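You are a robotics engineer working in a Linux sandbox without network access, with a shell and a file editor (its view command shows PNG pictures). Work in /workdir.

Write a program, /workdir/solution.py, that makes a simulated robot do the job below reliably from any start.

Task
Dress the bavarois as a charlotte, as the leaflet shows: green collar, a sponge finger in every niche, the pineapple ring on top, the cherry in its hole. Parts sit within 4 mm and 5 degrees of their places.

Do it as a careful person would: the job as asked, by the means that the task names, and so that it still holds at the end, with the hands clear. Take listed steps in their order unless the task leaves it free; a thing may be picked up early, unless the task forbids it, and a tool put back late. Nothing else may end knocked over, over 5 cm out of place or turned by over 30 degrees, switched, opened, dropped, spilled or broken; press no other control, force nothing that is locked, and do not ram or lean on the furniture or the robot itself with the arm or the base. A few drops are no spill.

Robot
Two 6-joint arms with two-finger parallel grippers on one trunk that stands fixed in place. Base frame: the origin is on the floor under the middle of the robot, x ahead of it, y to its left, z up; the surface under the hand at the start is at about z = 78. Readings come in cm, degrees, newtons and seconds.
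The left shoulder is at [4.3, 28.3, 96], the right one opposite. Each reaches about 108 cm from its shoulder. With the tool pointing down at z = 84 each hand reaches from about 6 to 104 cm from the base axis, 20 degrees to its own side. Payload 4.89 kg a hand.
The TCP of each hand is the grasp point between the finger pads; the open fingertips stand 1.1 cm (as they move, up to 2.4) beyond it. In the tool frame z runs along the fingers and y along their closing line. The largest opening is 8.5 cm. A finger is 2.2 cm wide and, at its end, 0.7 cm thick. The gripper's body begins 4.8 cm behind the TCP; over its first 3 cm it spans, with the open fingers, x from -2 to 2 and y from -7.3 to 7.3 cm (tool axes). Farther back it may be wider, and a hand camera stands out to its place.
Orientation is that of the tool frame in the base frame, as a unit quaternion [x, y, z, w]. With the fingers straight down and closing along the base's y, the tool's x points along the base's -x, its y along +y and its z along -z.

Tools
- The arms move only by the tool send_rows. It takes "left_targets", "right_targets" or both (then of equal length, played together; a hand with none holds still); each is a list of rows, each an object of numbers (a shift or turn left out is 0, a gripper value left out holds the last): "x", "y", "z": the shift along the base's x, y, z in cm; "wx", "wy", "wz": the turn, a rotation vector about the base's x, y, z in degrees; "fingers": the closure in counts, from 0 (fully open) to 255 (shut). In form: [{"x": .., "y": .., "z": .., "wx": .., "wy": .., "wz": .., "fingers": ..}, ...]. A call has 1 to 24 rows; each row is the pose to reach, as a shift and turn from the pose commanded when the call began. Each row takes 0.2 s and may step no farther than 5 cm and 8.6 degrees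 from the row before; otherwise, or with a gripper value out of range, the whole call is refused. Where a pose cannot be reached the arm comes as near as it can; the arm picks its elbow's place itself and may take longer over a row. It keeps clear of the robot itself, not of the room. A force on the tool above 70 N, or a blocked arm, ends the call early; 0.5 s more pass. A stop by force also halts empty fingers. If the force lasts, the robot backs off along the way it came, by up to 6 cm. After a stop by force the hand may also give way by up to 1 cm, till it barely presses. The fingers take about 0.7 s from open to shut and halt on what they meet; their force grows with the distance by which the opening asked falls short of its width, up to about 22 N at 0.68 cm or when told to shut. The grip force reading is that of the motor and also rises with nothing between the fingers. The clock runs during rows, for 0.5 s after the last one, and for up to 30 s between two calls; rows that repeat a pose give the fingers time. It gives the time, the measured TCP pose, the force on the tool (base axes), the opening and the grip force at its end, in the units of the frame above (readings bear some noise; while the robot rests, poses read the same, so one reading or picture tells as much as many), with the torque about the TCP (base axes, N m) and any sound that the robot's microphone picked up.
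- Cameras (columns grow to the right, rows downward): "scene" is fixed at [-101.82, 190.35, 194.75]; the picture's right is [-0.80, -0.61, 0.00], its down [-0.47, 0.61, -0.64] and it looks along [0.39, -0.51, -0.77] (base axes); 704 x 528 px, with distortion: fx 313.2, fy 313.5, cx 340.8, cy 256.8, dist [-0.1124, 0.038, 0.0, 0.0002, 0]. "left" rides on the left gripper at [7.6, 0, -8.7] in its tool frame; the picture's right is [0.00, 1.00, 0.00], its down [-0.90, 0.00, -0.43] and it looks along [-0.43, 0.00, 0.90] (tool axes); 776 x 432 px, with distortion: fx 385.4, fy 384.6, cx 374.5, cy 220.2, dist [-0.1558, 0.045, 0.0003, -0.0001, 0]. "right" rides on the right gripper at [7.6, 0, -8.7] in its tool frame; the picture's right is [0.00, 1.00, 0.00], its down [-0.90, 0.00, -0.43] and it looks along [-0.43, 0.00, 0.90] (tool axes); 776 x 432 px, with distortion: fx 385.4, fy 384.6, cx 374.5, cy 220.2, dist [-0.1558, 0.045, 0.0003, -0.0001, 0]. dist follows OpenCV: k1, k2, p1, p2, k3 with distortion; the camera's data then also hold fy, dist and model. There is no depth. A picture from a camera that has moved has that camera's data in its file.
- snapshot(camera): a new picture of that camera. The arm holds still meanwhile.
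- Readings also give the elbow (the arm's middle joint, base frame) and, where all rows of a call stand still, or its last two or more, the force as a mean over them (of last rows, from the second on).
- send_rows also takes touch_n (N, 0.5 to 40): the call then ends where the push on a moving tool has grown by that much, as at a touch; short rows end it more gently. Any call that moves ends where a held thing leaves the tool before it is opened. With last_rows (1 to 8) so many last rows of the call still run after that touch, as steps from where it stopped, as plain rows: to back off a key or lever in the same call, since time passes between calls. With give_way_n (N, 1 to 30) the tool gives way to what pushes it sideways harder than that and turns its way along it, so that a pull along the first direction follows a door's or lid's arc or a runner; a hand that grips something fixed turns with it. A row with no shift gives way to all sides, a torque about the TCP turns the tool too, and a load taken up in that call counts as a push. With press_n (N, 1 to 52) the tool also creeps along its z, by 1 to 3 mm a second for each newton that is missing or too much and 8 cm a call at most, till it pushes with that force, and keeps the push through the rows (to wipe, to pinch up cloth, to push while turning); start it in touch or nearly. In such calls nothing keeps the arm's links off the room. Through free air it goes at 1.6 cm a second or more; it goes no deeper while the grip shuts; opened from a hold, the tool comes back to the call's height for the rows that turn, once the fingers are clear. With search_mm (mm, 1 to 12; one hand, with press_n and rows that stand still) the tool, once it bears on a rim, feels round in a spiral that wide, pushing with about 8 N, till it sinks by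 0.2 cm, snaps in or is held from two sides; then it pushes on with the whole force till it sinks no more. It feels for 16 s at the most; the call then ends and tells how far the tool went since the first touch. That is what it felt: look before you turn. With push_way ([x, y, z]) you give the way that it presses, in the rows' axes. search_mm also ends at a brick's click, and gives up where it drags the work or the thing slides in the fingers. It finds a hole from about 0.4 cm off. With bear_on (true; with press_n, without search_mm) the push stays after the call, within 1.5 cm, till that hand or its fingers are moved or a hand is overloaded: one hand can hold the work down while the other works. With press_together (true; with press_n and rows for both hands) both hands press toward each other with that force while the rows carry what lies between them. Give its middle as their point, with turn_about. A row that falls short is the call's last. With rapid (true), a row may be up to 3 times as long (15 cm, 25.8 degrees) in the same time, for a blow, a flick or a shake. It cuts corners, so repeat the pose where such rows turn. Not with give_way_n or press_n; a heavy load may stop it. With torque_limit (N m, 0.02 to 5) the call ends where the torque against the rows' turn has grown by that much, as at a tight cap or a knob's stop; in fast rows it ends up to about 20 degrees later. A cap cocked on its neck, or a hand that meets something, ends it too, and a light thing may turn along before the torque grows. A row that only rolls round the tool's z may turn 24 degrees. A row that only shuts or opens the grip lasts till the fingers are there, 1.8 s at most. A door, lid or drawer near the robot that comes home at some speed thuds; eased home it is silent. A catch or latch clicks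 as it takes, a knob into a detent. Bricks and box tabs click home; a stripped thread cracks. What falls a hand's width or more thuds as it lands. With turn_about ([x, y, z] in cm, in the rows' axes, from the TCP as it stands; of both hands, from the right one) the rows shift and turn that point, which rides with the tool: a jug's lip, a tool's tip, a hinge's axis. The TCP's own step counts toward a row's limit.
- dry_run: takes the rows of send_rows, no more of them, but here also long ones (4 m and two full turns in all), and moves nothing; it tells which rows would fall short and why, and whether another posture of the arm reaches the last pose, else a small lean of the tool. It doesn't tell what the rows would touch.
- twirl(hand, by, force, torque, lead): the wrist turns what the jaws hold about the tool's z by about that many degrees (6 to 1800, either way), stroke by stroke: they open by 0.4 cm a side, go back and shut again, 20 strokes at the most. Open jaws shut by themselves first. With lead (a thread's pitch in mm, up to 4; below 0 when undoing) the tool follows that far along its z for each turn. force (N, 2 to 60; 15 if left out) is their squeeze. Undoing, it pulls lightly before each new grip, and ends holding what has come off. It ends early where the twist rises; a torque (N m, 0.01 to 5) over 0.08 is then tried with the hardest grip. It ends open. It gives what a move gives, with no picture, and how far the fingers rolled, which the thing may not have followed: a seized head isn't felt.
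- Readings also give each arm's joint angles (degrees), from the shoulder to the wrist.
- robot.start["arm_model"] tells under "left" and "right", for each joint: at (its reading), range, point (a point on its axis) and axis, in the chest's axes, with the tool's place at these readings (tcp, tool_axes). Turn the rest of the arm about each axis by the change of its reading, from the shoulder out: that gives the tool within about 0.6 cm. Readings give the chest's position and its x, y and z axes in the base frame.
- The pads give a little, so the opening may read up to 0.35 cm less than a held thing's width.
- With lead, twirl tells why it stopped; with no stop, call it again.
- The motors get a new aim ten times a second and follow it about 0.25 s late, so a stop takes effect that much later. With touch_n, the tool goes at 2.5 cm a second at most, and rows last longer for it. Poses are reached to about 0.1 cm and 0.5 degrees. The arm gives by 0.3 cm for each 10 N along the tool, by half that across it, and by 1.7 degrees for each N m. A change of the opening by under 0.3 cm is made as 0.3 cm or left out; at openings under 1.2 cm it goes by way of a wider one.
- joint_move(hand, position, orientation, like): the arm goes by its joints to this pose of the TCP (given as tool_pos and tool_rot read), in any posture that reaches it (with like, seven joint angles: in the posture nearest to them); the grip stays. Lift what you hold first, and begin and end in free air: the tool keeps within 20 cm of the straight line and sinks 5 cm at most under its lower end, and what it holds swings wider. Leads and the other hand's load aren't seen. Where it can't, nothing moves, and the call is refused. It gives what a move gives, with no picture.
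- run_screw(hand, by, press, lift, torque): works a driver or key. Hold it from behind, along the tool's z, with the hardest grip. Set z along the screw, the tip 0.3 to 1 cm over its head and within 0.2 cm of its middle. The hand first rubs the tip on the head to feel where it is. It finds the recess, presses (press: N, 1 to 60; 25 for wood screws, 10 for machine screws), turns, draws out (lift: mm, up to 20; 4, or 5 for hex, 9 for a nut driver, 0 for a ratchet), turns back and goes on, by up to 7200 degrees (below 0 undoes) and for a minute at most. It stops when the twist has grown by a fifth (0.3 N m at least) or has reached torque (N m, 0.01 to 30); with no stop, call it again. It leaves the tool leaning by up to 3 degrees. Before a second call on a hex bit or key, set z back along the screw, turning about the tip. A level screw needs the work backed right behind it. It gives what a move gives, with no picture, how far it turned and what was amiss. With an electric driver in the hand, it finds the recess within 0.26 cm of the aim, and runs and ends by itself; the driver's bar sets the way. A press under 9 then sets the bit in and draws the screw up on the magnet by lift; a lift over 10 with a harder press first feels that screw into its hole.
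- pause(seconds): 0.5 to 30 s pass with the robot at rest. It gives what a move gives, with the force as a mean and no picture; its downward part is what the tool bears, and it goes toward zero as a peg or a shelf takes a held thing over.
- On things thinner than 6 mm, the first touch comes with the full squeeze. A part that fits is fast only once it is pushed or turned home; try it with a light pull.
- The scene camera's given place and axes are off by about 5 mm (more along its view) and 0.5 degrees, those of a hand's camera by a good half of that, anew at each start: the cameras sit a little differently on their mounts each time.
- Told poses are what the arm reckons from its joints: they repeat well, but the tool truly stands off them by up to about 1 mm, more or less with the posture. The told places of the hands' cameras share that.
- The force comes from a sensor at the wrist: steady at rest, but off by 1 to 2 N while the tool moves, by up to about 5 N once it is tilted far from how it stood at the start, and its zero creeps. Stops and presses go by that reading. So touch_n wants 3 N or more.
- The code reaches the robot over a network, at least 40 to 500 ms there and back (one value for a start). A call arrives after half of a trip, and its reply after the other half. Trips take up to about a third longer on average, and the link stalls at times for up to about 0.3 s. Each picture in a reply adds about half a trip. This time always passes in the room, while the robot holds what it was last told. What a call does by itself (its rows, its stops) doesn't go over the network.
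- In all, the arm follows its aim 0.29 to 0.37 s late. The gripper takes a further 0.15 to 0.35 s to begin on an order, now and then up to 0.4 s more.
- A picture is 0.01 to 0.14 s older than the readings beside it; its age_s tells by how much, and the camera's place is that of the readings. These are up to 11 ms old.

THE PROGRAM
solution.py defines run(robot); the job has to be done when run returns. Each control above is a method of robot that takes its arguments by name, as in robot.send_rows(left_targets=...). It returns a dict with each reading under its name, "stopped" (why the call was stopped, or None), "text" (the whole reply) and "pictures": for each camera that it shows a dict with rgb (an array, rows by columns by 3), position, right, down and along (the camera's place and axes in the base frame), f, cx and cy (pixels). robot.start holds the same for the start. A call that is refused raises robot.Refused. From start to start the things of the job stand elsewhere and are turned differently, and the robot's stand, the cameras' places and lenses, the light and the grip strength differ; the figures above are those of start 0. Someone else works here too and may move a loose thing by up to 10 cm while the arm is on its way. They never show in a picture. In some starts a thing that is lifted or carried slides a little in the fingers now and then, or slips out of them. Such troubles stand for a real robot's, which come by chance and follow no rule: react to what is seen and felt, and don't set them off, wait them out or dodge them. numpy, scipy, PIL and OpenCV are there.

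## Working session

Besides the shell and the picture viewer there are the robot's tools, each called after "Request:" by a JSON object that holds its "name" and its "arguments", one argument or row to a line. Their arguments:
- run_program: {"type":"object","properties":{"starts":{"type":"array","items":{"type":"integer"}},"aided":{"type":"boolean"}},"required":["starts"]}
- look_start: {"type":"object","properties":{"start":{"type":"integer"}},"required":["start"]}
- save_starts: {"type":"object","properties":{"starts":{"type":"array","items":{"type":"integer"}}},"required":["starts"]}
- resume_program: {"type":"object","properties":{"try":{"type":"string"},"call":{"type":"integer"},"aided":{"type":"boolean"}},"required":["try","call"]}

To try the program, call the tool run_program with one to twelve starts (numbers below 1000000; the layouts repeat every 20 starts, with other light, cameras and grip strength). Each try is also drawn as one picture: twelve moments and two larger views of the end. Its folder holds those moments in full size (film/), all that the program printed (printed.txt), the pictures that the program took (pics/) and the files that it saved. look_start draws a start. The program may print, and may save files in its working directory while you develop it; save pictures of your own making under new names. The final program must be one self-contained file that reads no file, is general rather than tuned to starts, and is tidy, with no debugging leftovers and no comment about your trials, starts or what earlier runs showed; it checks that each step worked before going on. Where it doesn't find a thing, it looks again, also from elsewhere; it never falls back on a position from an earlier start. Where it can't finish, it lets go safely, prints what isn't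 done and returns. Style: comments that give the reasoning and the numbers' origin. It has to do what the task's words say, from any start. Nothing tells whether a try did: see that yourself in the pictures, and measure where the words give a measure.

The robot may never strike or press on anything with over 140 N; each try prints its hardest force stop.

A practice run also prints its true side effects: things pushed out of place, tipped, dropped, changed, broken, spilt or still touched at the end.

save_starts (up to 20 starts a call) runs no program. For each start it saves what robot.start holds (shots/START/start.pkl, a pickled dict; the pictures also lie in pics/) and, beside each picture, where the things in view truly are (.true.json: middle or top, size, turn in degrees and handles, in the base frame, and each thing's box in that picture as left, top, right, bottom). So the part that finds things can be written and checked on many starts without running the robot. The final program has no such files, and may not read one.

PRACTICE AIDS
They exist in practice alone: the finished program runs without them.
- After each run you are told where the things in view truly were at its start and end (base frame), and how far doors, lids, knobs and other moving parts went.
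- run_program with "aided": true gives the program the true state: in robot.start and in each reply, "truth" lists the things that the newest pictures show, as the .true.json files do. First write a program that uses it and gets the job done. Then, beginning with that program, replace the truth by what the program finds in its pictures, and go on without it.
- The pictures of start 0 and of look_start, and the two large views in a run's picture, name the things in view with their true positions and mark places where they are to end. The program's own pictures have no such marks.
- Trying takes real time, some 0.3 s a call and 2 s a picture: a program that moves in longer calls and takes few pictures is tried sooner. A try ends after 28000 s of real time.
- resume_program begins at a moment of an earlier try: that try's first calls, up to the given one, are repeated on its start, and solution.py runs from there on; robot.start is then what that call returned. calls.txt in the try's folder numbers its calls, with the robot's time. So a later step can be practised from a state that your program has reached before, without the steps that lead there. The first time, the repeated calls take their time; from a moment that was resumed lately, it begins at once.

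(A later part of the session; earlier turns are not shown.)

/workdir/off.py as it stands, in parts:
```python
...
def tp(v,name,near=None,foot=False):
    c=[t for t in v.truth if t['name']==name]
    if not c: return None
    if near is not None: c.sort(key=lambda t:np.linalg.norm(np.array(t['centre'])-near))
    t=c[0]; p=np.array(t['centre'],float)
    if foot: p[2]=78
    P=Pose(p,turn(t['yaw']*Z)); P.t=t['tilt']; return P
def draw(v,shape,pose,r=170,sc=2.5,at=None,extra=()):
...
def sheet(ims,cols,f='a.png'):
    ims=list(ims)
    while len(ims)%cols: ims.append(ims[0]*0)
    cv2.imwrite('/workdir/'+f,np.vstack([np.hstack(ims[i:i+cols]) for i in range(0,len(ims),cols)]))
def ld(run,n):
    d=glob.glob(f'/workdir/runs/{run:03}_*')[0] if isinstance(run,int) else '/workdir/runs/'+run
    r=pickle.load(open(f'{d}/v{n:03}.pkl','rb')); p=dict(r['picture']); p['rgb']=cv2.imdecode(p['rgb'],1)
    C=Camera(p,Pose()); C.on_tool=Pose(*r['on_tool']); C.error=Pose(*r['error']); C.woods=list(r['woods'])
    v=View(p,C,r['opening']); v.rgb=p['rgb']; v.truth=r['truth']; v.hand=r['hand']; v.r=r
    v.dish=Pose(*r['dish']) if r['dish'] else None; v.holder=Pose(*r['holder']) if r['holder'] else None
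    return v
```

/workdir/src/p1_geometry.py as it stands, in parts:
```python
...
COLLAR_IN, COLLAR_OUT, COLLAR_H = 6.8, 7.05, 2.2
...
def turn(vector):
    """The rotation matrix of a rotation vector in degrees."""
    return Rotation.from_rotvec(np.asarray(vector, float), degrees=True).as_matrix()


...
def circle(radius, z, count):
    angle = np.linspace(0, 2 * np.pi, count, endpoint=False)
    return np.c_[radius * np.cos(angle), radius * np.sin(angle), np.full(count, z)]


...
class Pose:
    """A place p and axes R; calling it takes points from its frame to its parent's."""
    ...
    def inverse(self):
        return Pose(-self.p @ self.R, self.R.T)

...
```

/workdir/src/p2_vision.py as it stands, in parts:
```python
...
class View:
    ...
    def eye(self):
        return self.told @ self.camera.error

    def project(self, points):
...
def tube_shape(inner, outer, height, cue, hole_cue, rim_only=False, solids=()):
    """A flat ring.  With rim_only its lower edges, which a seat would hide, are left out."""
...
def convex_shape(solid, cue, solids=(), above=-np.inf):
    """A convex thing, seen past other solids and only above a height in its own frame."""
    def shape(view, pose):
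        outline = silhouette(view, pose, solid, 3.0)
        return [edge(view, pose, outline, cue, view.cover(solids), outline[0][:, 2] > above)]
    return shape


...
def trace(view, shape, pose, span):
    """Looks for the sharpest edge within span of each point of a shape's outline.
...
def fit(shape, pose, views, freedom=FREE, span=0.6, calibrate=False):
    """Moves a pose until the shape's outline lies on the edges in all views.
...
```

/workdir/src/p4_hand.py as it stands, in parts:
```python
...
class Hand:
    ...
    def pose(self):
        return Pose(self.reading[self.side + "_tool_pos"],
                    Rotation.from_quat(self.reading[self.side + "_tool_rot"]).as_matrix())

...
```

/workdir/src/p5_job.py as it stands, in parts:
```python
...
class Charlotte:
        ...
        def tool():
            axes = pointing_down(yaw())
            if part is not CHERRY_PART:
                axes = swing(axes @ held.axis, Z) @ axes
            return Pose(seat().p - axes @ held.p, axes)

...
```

View /workdir/a.png

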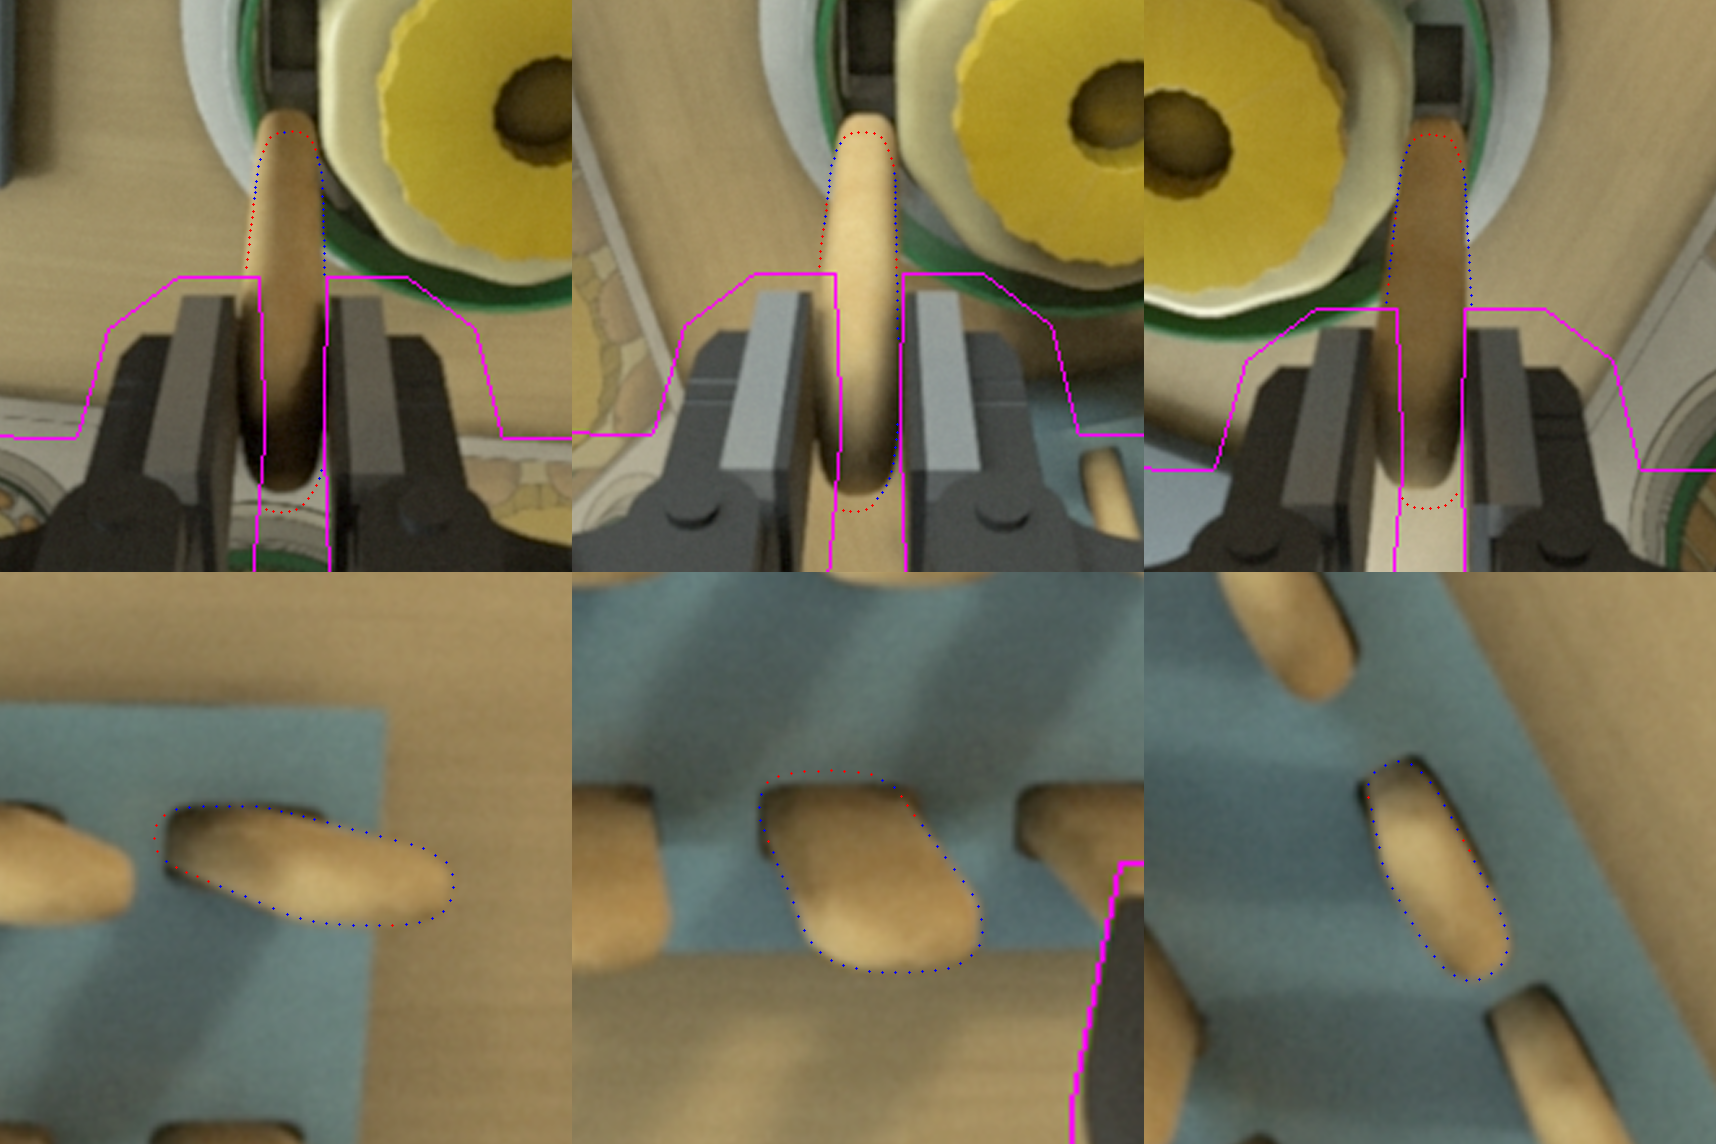

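```bash
cd /workdir && grep -v ' slot \| holder ' runs/010_start22/log.txt | awk '$1>1850 && $1<2330' | grep -v 'measure\|track' | cut -c1-250 | grep -v 'in hand\|took' | awk 'NR>14 && NR<75'; cat > t8.py <<'E'
exec(open('off.py').read())
ims=[]
for n in range(200,260):
    v=ld(10,n)
    c=[x for x in v.truth if x['name']=='sponge finger' and x['tilt']>20]
    if c:
        u=v.project(np.array(c[0]['centre']))
        if 60<u[0]<720 and 50<u[1]<330: print(n,c[0],u); ims.append(draw(v,lambda *a:[(np.zeros((1,3))+50,np.ones((1,2)),'red')],Pose(c[0]['centre']),90,3))
    if len(ims)==3: break
sheet(ims,3)
E
python t8.py
```

```text
2028.7 #212 setback sponge finger 9 the part does not go down to its seat 
2074.5    call left 1 221 [66.71, 31.56, 87.9] w 1.2 f 0.5 F [0.2, 0.0, 1.0]  
2077.9    call left 1 222 [66.71, 31.56, 87.9] w 1.2 f 3.3 F [0.3, -0.2, 1.2]  
2092.7    call left 15 None [65.82, -3.88, 89.81] w 1.2 f 3.9 F [0.2, 0.7, 1.8] stopped in row 9 (left hand): the force on the tool changed by as much as w 
2092.7 #216 lowered left(w 1.2 f 3.9) [0.03 0.01 1.31] 
2092.7 #216 setback sponge finger 9 the part does not go down to its seat 
2138.7    call left 1 221 [66.75, 31.54, 87.92] w 1.2 f 3.1 F [0.2, -0.2, 0.7]  
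2153.4    call left 15 None [65.79, -3.9, 89.85] w 1.2 f 3.2 F [0.0, 0.5, 1.7] stopped in row 8 (left hand): the force on the tool changed by as much as w 
2153.4 #220 lowered left(w 1.2 f 3.2) [ 0.02 -0.02  1.39] 
2153.4 #220 setback sponge finger 9 the part does not go down to its seat 
2164.7    call left 18 None [66.65, 31.57, 90.07] w 1.2 f 3.3 F [-0.2, 0.3, 1.5] stopped in row 7 (left hand): the force on the tool changed by as much as w 
2196.5    call left 1 221 [72.25, 22.33, 87.96] w 1.2 f 2.4 F [-0.1, -0.3, 1.5]  
2212.1 #224 lowered left(w 1.2 f 2.7) [ 0.06 -0.03 -0.05] 
2216.2 #225 niche 9 fit([68.05 -6.79 83.17] yaw -29.9 tilt 1.2 sup 0.66 n 21) P([ 0.03 -0.03  0.03] ax [ 0.01 -0.02  1.  ])  [err [-0.05 -0.09  0.07] yaw -30.0 tilt 0]
2239.2 #228 cherry P([ 57.49 -20.51  78.82] ax [ 0.03 -0.03  1.  ]) 
2245.9 cherryview 229
2254.2 cherryview 230
2261.1 cherryview 231
2268.0 cherryview 232
2274.9 cherryview 233
2281.8 cherryview 234
2289.7 #235 check cherry fit([ 57.5  -20.51  78.82] yaw -0.4 tilt 2.6 sup 1.00 n 46) 0.01  [err [ 0.1  -0.01 -0.18] yaw 6.0 tilt 180]
2293.8 #236 check cherry fit([ 57.36 -20.46  78.82] yaw -0.4 tilt 2.6 sup 0.95 n 58) 0.14  [err [-0.04  0.04 -0.18] yaw 6.0 tilt 180]
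2302.2    call right 1 193 [57.48, -20.53, 80.7] w 2.12 f 1.0 F [0.3, 0.4, 0.2]  
2315.4 #237 lowered right(w 2.12 f 0.4) [0.02 0.01 0.03] 
2328.8 #239 misfit cherry fit([70.82 -1.49 86.07] yaw -84.4 tilt 0.0 sup 0.67 n 19) 0.36  [err [-0.28  0.11  0.17] yaw 8.0 tilt 180]
2328.8 #239 setback cherry the cherry is not in its hole 
221 {'name': 'sponge finger', 'centre': [70.5, 31.7, 81.6], 'size': [2.6, 1.2, 8.5], 'yaw': -90.0, 'tilt': 90, 'foot_top_z': [81.0, 82.2]} [492.68 231.07]
222 {'name': 'sponge finger', 'centre': [70.5, 31.7, 81.6], 'size': [2.6, 1.2, 8.5], 'yaw': -90.0, 'tilt': 90, 'foot_top_z': [81.0, 82.2]} [413.76 327.  ]
241 {'name': 'sponge finger', 'centre': [70.5, 31.7, 81.6], 'size': [2.6, 1.2, 8.5], 'yaw': -90.0, 'tilt': 90, 'foot_top_z': [81.0, 82.2]} [500.87 260.88]
```

View /workdir/a.png

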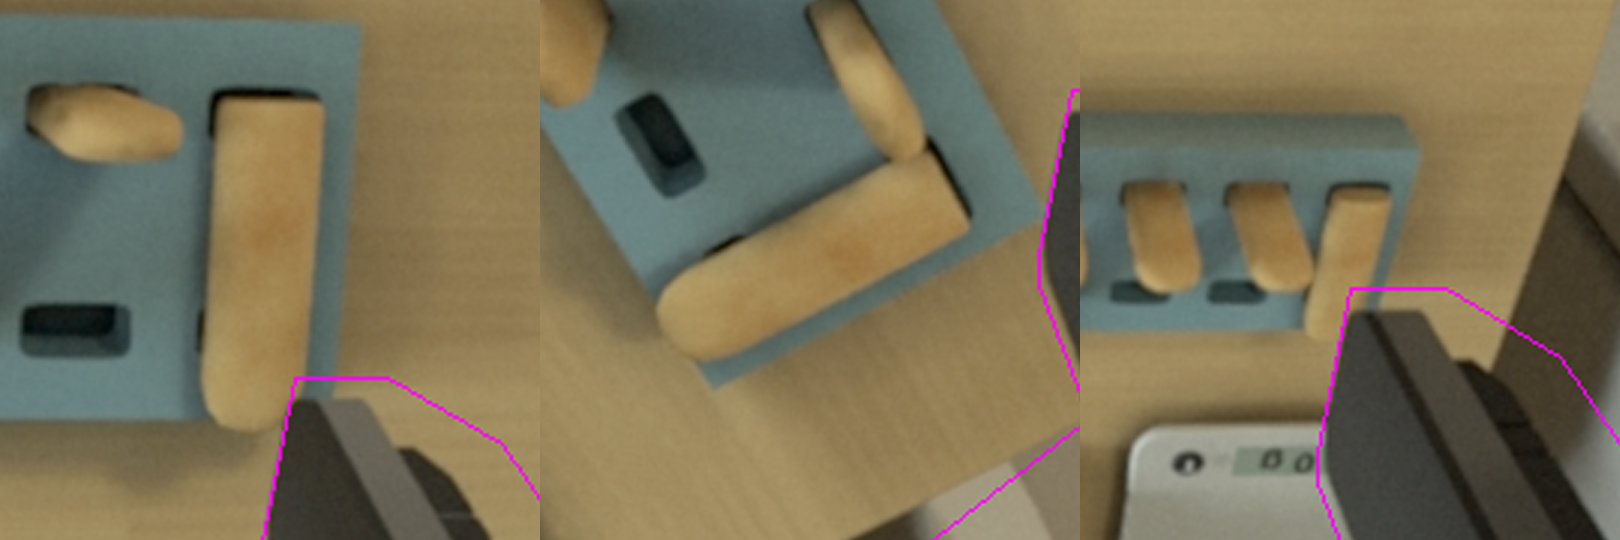

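```bash
cd /workdir && cat > t8.py <<'E'
exec(open('off.py').read())
def solid(ex=0.7,dome=1.3,q=1.0):
    x, y, _ = circle(1, 0, 24).T
    section = np.c_[1.3*np.sign(x) * abs(x) ** ex, 0.6*np.sign(y) * abs(y) ** ex, np.ones(24)]
    return np.vstack([section*(1,1,-4.25)]+[section*(np.cos(t),np.cos(t)**q,4.25-dome+dome*np.sin(t)) for t in np.linspace(0,1.45,7)])
items=[]
for n in (134,158,170,173,212):
    v=ld(10,n); P=v.tool@Pose((0,0,4.9),turn(180*Y))
    t=tp(v,'sponge finger',P.p); t.p+=(0,-0.12,0); items.append((v,t,110,2.0))
for n in (221,222):
    v=ld(10,n); items.append((v,Pose((70.45,31.5,81.6),turn(-90*Y)@turn(90*Z)),80,2.75))
v=ld(10,133); items.append((v,Pose((72.25,31.55,83.05),turn(90*Z)),80,2.75))
for ex in (0.5,0.6,0.7,0.85,1.0):
  for dome,q in ((1.3,1),(1.3,0.6),(1.5,1)):
    sh=convex_shape(solid(ex,dome,q),'sponge'); out=[]
    for v,t,_,_ in items[:7]:
        f=fit(sh,t,[v],(0.2,0.2,0.02,.5,.5,.5),0.4); tr=trace(v,sh,f.pose,0.2); o=tr.offsets[tr.found]; out.append((np.mean(np.minimum(abs(o-np.median(o)),0.1)),np.median(o)))
    print(ex,dome,q,np.round(np.array(out).T*100,1).tolist())
sh=convex_shape(solid(),'sponge')
sheet([draw(v,sh,fit(sh,t,[v],(0.2,0.2,0.02,.5,.5,.5),0.4).pose,r,s) for v,t,r,s in items],4)
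for v,t,_,_ in items: f=fit(sh,t,[v],(0.2,0.2,0.02,.5,.5,.5),0.4); print(f.pose.p-t.p,f.support)
v=ld(10,23); t=tp(v,'green collar'); print(t.p,v.tool.inverse()(t.p)); t.p+=(0.1,0,0)
csh=tube_shape(COLLAR_IN, COLLAR_OUT, COLLAR_H, "green", "green")
cv2.imwrite('b.png',draw(v,csh,v.tool@Pose((0,6.92,2.44),turn(180*Y)),300,1.6,at=t.p)[100:800])
E
python t8.py
```

```text
0.5 1.3 1 [[3.0, 2.1, 2.3, 3.4, 2.6, 2.3, 2.5], [-0.1, -0.0, -2.2, -4.8, -2.5, 4.5, 3.0]]
0.5 1.3 0.6 [[3.4, 2.3, 2.4, 3.6, 2.7, 2.3, 2.5], [-0.2, -0.3, -2.1, -4.3, -2.7, 4.5, 3.2]]
0.5 1.5 1 [[2.9, 1.9, 2.2, 3.2, 2.4, 2.2, 2.4], [0.1, 0.1, -2.0, -4.8, -2.0, 4.3, 3.2]]
0.6 1.3 1 [[3.0, 1.8, 2.2, 3.1, 2.6, 2.2, 2.4], [0.2, 0.5, -1.8, -4.4, -1.6, 5.8, 4.8]]
0.6 1.3 0.6 [[3.3, 2.1, 2.3, 3.2, 2.6, 2.2, 2.5], [0.4, 0.4, -1.8, -4.2, -1.8, 5.8, 5.0]]
0.6 1.5 1 [[3.1, 1.8, 2.2, 2.8, 2.4, 2.2, 2.6], [0.5, 0.8, -1.3, -4.8, -1.3, 6.0, 5.0]]
0.7 1.3 1 [[3.2, 2.0, 2.3, 2.7, 2.6, 2.3, 2.4], [0.7, 1.0, -0.7, -4.8, -1.0, 7.0, 6.6]]
0.7 1.3 0.6 [[3.1, 2.3, 2.3, 3.0, 2.6, 2.4, 2.5], [0.6, 1.1, -1.0, -4.4, -1.2, 7.0, 6.6]]
0.7 1.5 1 [[3.1, 2.0, 2.4, 2.8, 2.5, 2.2, 2.6], [0.9, 1.6, -0.5, -4.1, -0.6, 7.0, 6.7]]
0.85 1.3 1 [[3.6, 2.5, 2.5, 3.1, 3.0, 2.4, 2.9], [1.1, 1.9, 0.1, -3.5, 0.2, 8.6, 8.2]]
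0.85 1.3 0.6 [[3.5, 2.7, 2.5, 3.2, 3.0, 2.7, 3.0], [1.0, 1.8, 0.1, -3.5, -0.0, 8.7, 7.6]]
0.85 1.5 1 [[3.7, 2.5, 2.6, 3.1, 2.9, 3.0, 2.7], [2.0, 1.9, 0.1, -3.3, 0.6, 8.2, 8.7]]
1.0 1.3 1 [[4.2, 3.1, 3.1, 3.3, 3.3, 4.0, 2.6], [2.2, 2.1, 0.7, -2.9, 1.0, 6.5, 2.6]]
1.0 1.3 0.6 [[3.9, 2.9, 3.1, 3.4, 3.3, 3.8, 2.7], [2.1, 2.2, 0.6, -3.0, 0.9, 5.5, 2.1]]
1.0 1.5 1 [[3.9, 3.1, 3.2, 3.4, 3.2, 2.7, 3.0], [2.7, 2.4, 0.7, -3.0, 1.6, 3.3, 4.1]]
[-0.2  -0.08 -0.  ] 0.8823529411764706
[-0.09 -0.15 -0.  ] 0.8253968253968254
[-0.11  0.04 -0.  ] 0.9850746268656716
[-0.12  0.01 -0.01] 0.9692307692307692
[-0.16  0.02 -0.  ] 0.9705882352941176
[-0.13 -0.06  0.01] 0.75
[-0.09 -0.06  0.01] 0.7159090909090909
[-0.02 -0.05  0.  ] 0.8076923076923077
[71.1 -2.  87.8] [0.05 6.78 3.53]
```

View /workdir/a.png

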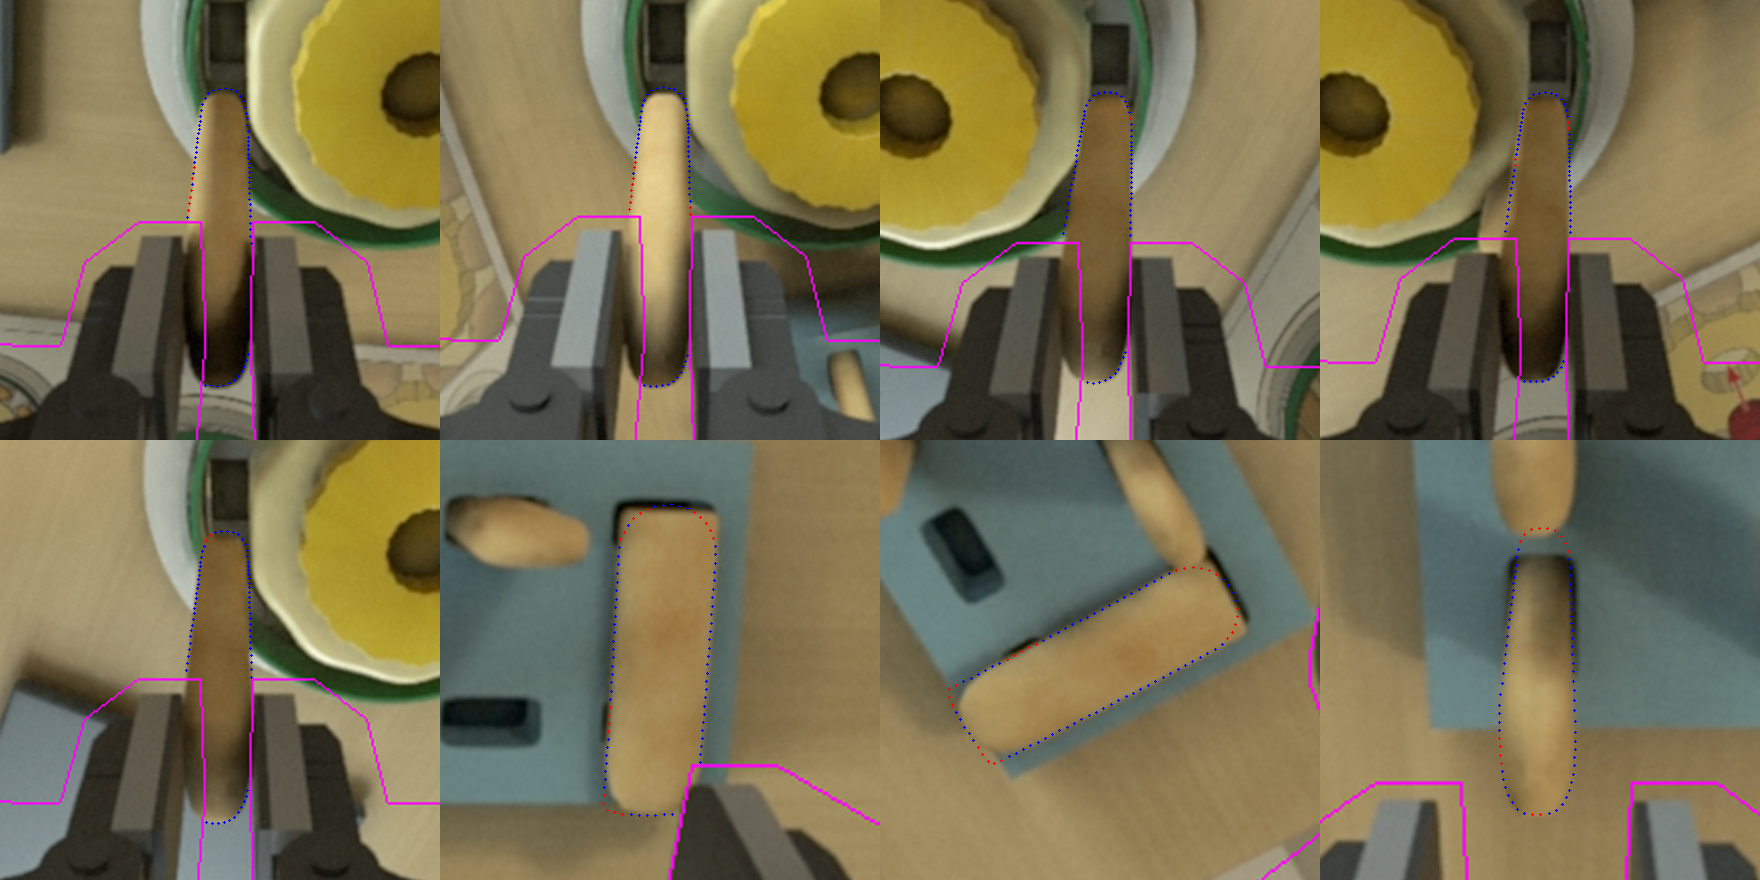

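View /workdir/b.png

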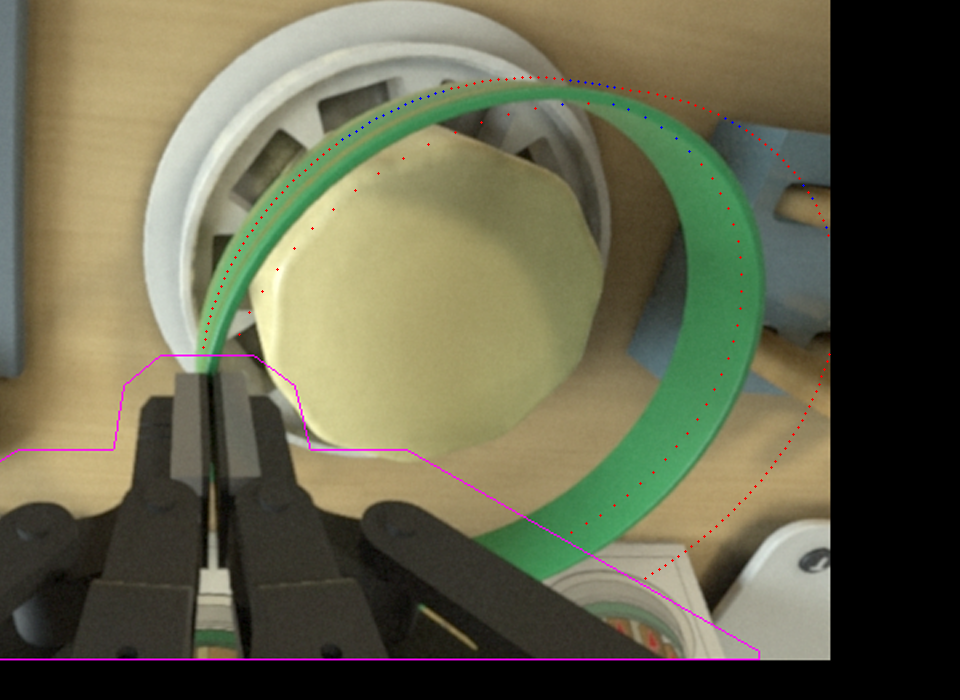

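```bash
cd /workdir && cat > t10.py <<'E'
exec(open('off.py').read())
def crop(v,p,r=40,sc=6):
    u0=v.project(p); M=np.array([[sc,0,-sc*(u0[0]-r)],[0,sc,-sc*(u0[1]-r)]])
    return cv2.warpAffine((255*(v.rgb[:,:,::-1]/255.)**0.7).astype(np.uint8),M,(2*r*sc,2*r*sc),flags=cv2.INTER_CUBIC)
if __name__=='__main__':
    ims=[]
    for n in (229,230,231,232,233,234,235,236):
        v=ld(10,n); t=tp(v,'cocktail cherry'); ims.append(crop(v,t.p,42,5)); print(n,v.eye.p-t.p)
    sheet(ims,4)
E
python t10.py
```

```text
229 [-1.28 -0.32 14.1 ]
230 [ 1.31  9.34 10.72]
231 [-6.18  6.98 10.67]
232 [-9.11 -0.48 10.74]
233 [-5.53 -7.37 10.74]
234 [ 2.21 -9.08 10.64]
235 [-7.61 -0.42 15.17]
236 [-7.63 -0.41 10.67]
```

View /workdir/a.png

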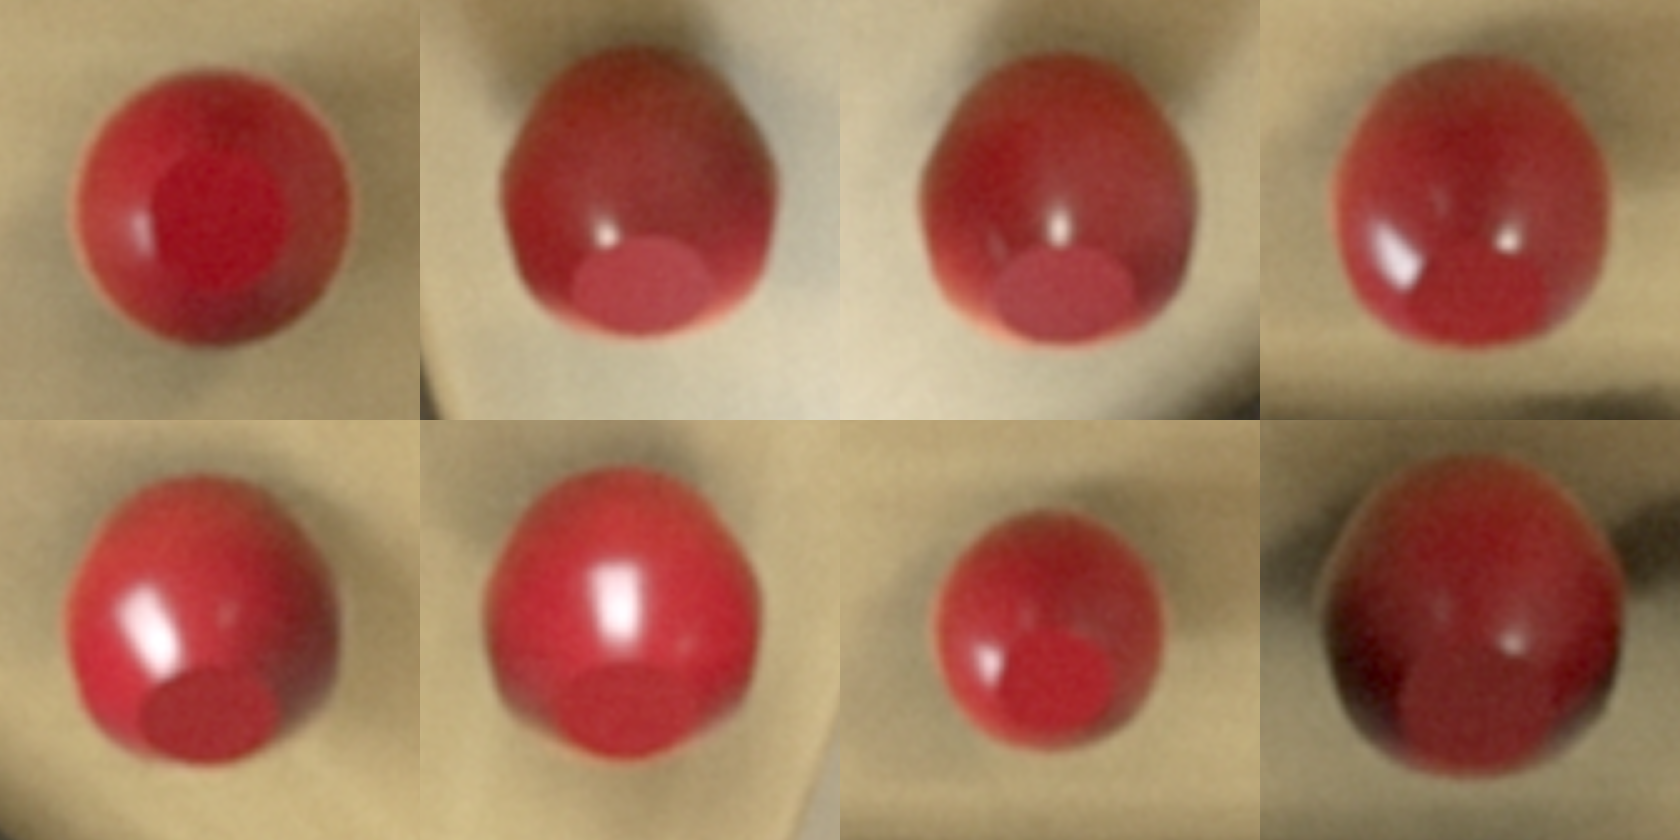

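```bash
cd /workdir && cat > t11.py <<'E'
exec(open('off.py').read())
best=[]
for n in list(range(1,18))+list(range(330,345))+list(range(360,367)):
    v=ld(10,n); c=np.array([87,-2,91.]); u=v.project(c)
    if 100<u[0]<680 and 60<u[1]<380: best.append((n,v,u)); print(n,v.eye.p,u)
ims=[]
for n,v,u in best[:6]:
    ys=np.linspace(20,-24,880); zs=np.linspace(104.5,78,530)
    Yy,Zz=np.meshgrid(ys,zs); P=np.dstack([82.5+0.36*(Zz-78),Yy,Zz]); px=np.float32(v.project(P))
    ims.append(cv2.remap(v.rgb[:,:,::-1].copy(),px,None,cv2.INTER_CUBIC))
sheet(ims,2)
E
python t11.py
```

```text
3 [ 56.41  -9.93 120.73] [449.62 358.41]
334 [ 58.92  -1.06 121.01] [484.35 318.49]
338 [ 74.81  -1.1  110.42] [500.61 226.3 ]
339 [ 77.24 -19.2  113.22] [467.51 312.38]
340 [ 75.66 -11.62 105.56] [577.38 363.56]
341 [ 74.94   0.15 109.03] [486.35 249.  ]
342 [ 76.91 -17.46 113.15] [450.25 304.4 ]
343 [ 75.37 -10.03 105.47] [547.65 373.17]
344 [ 75.04  -0.44 109.1 ] [494.22 242.63]
360 [ 75.32 -11.68 106.99] [565.88 354.1 ]
362 [ 73.56   5.84 104.75] [428.81 371.15]
363 [ 75.09  -7.71 107.57] [315.02 299.44]
365 [ 73.68   5.44 105.52] [428.5  357.38]
366 [ 75.25  -7.79 106.84] [317.07 306.83]
```

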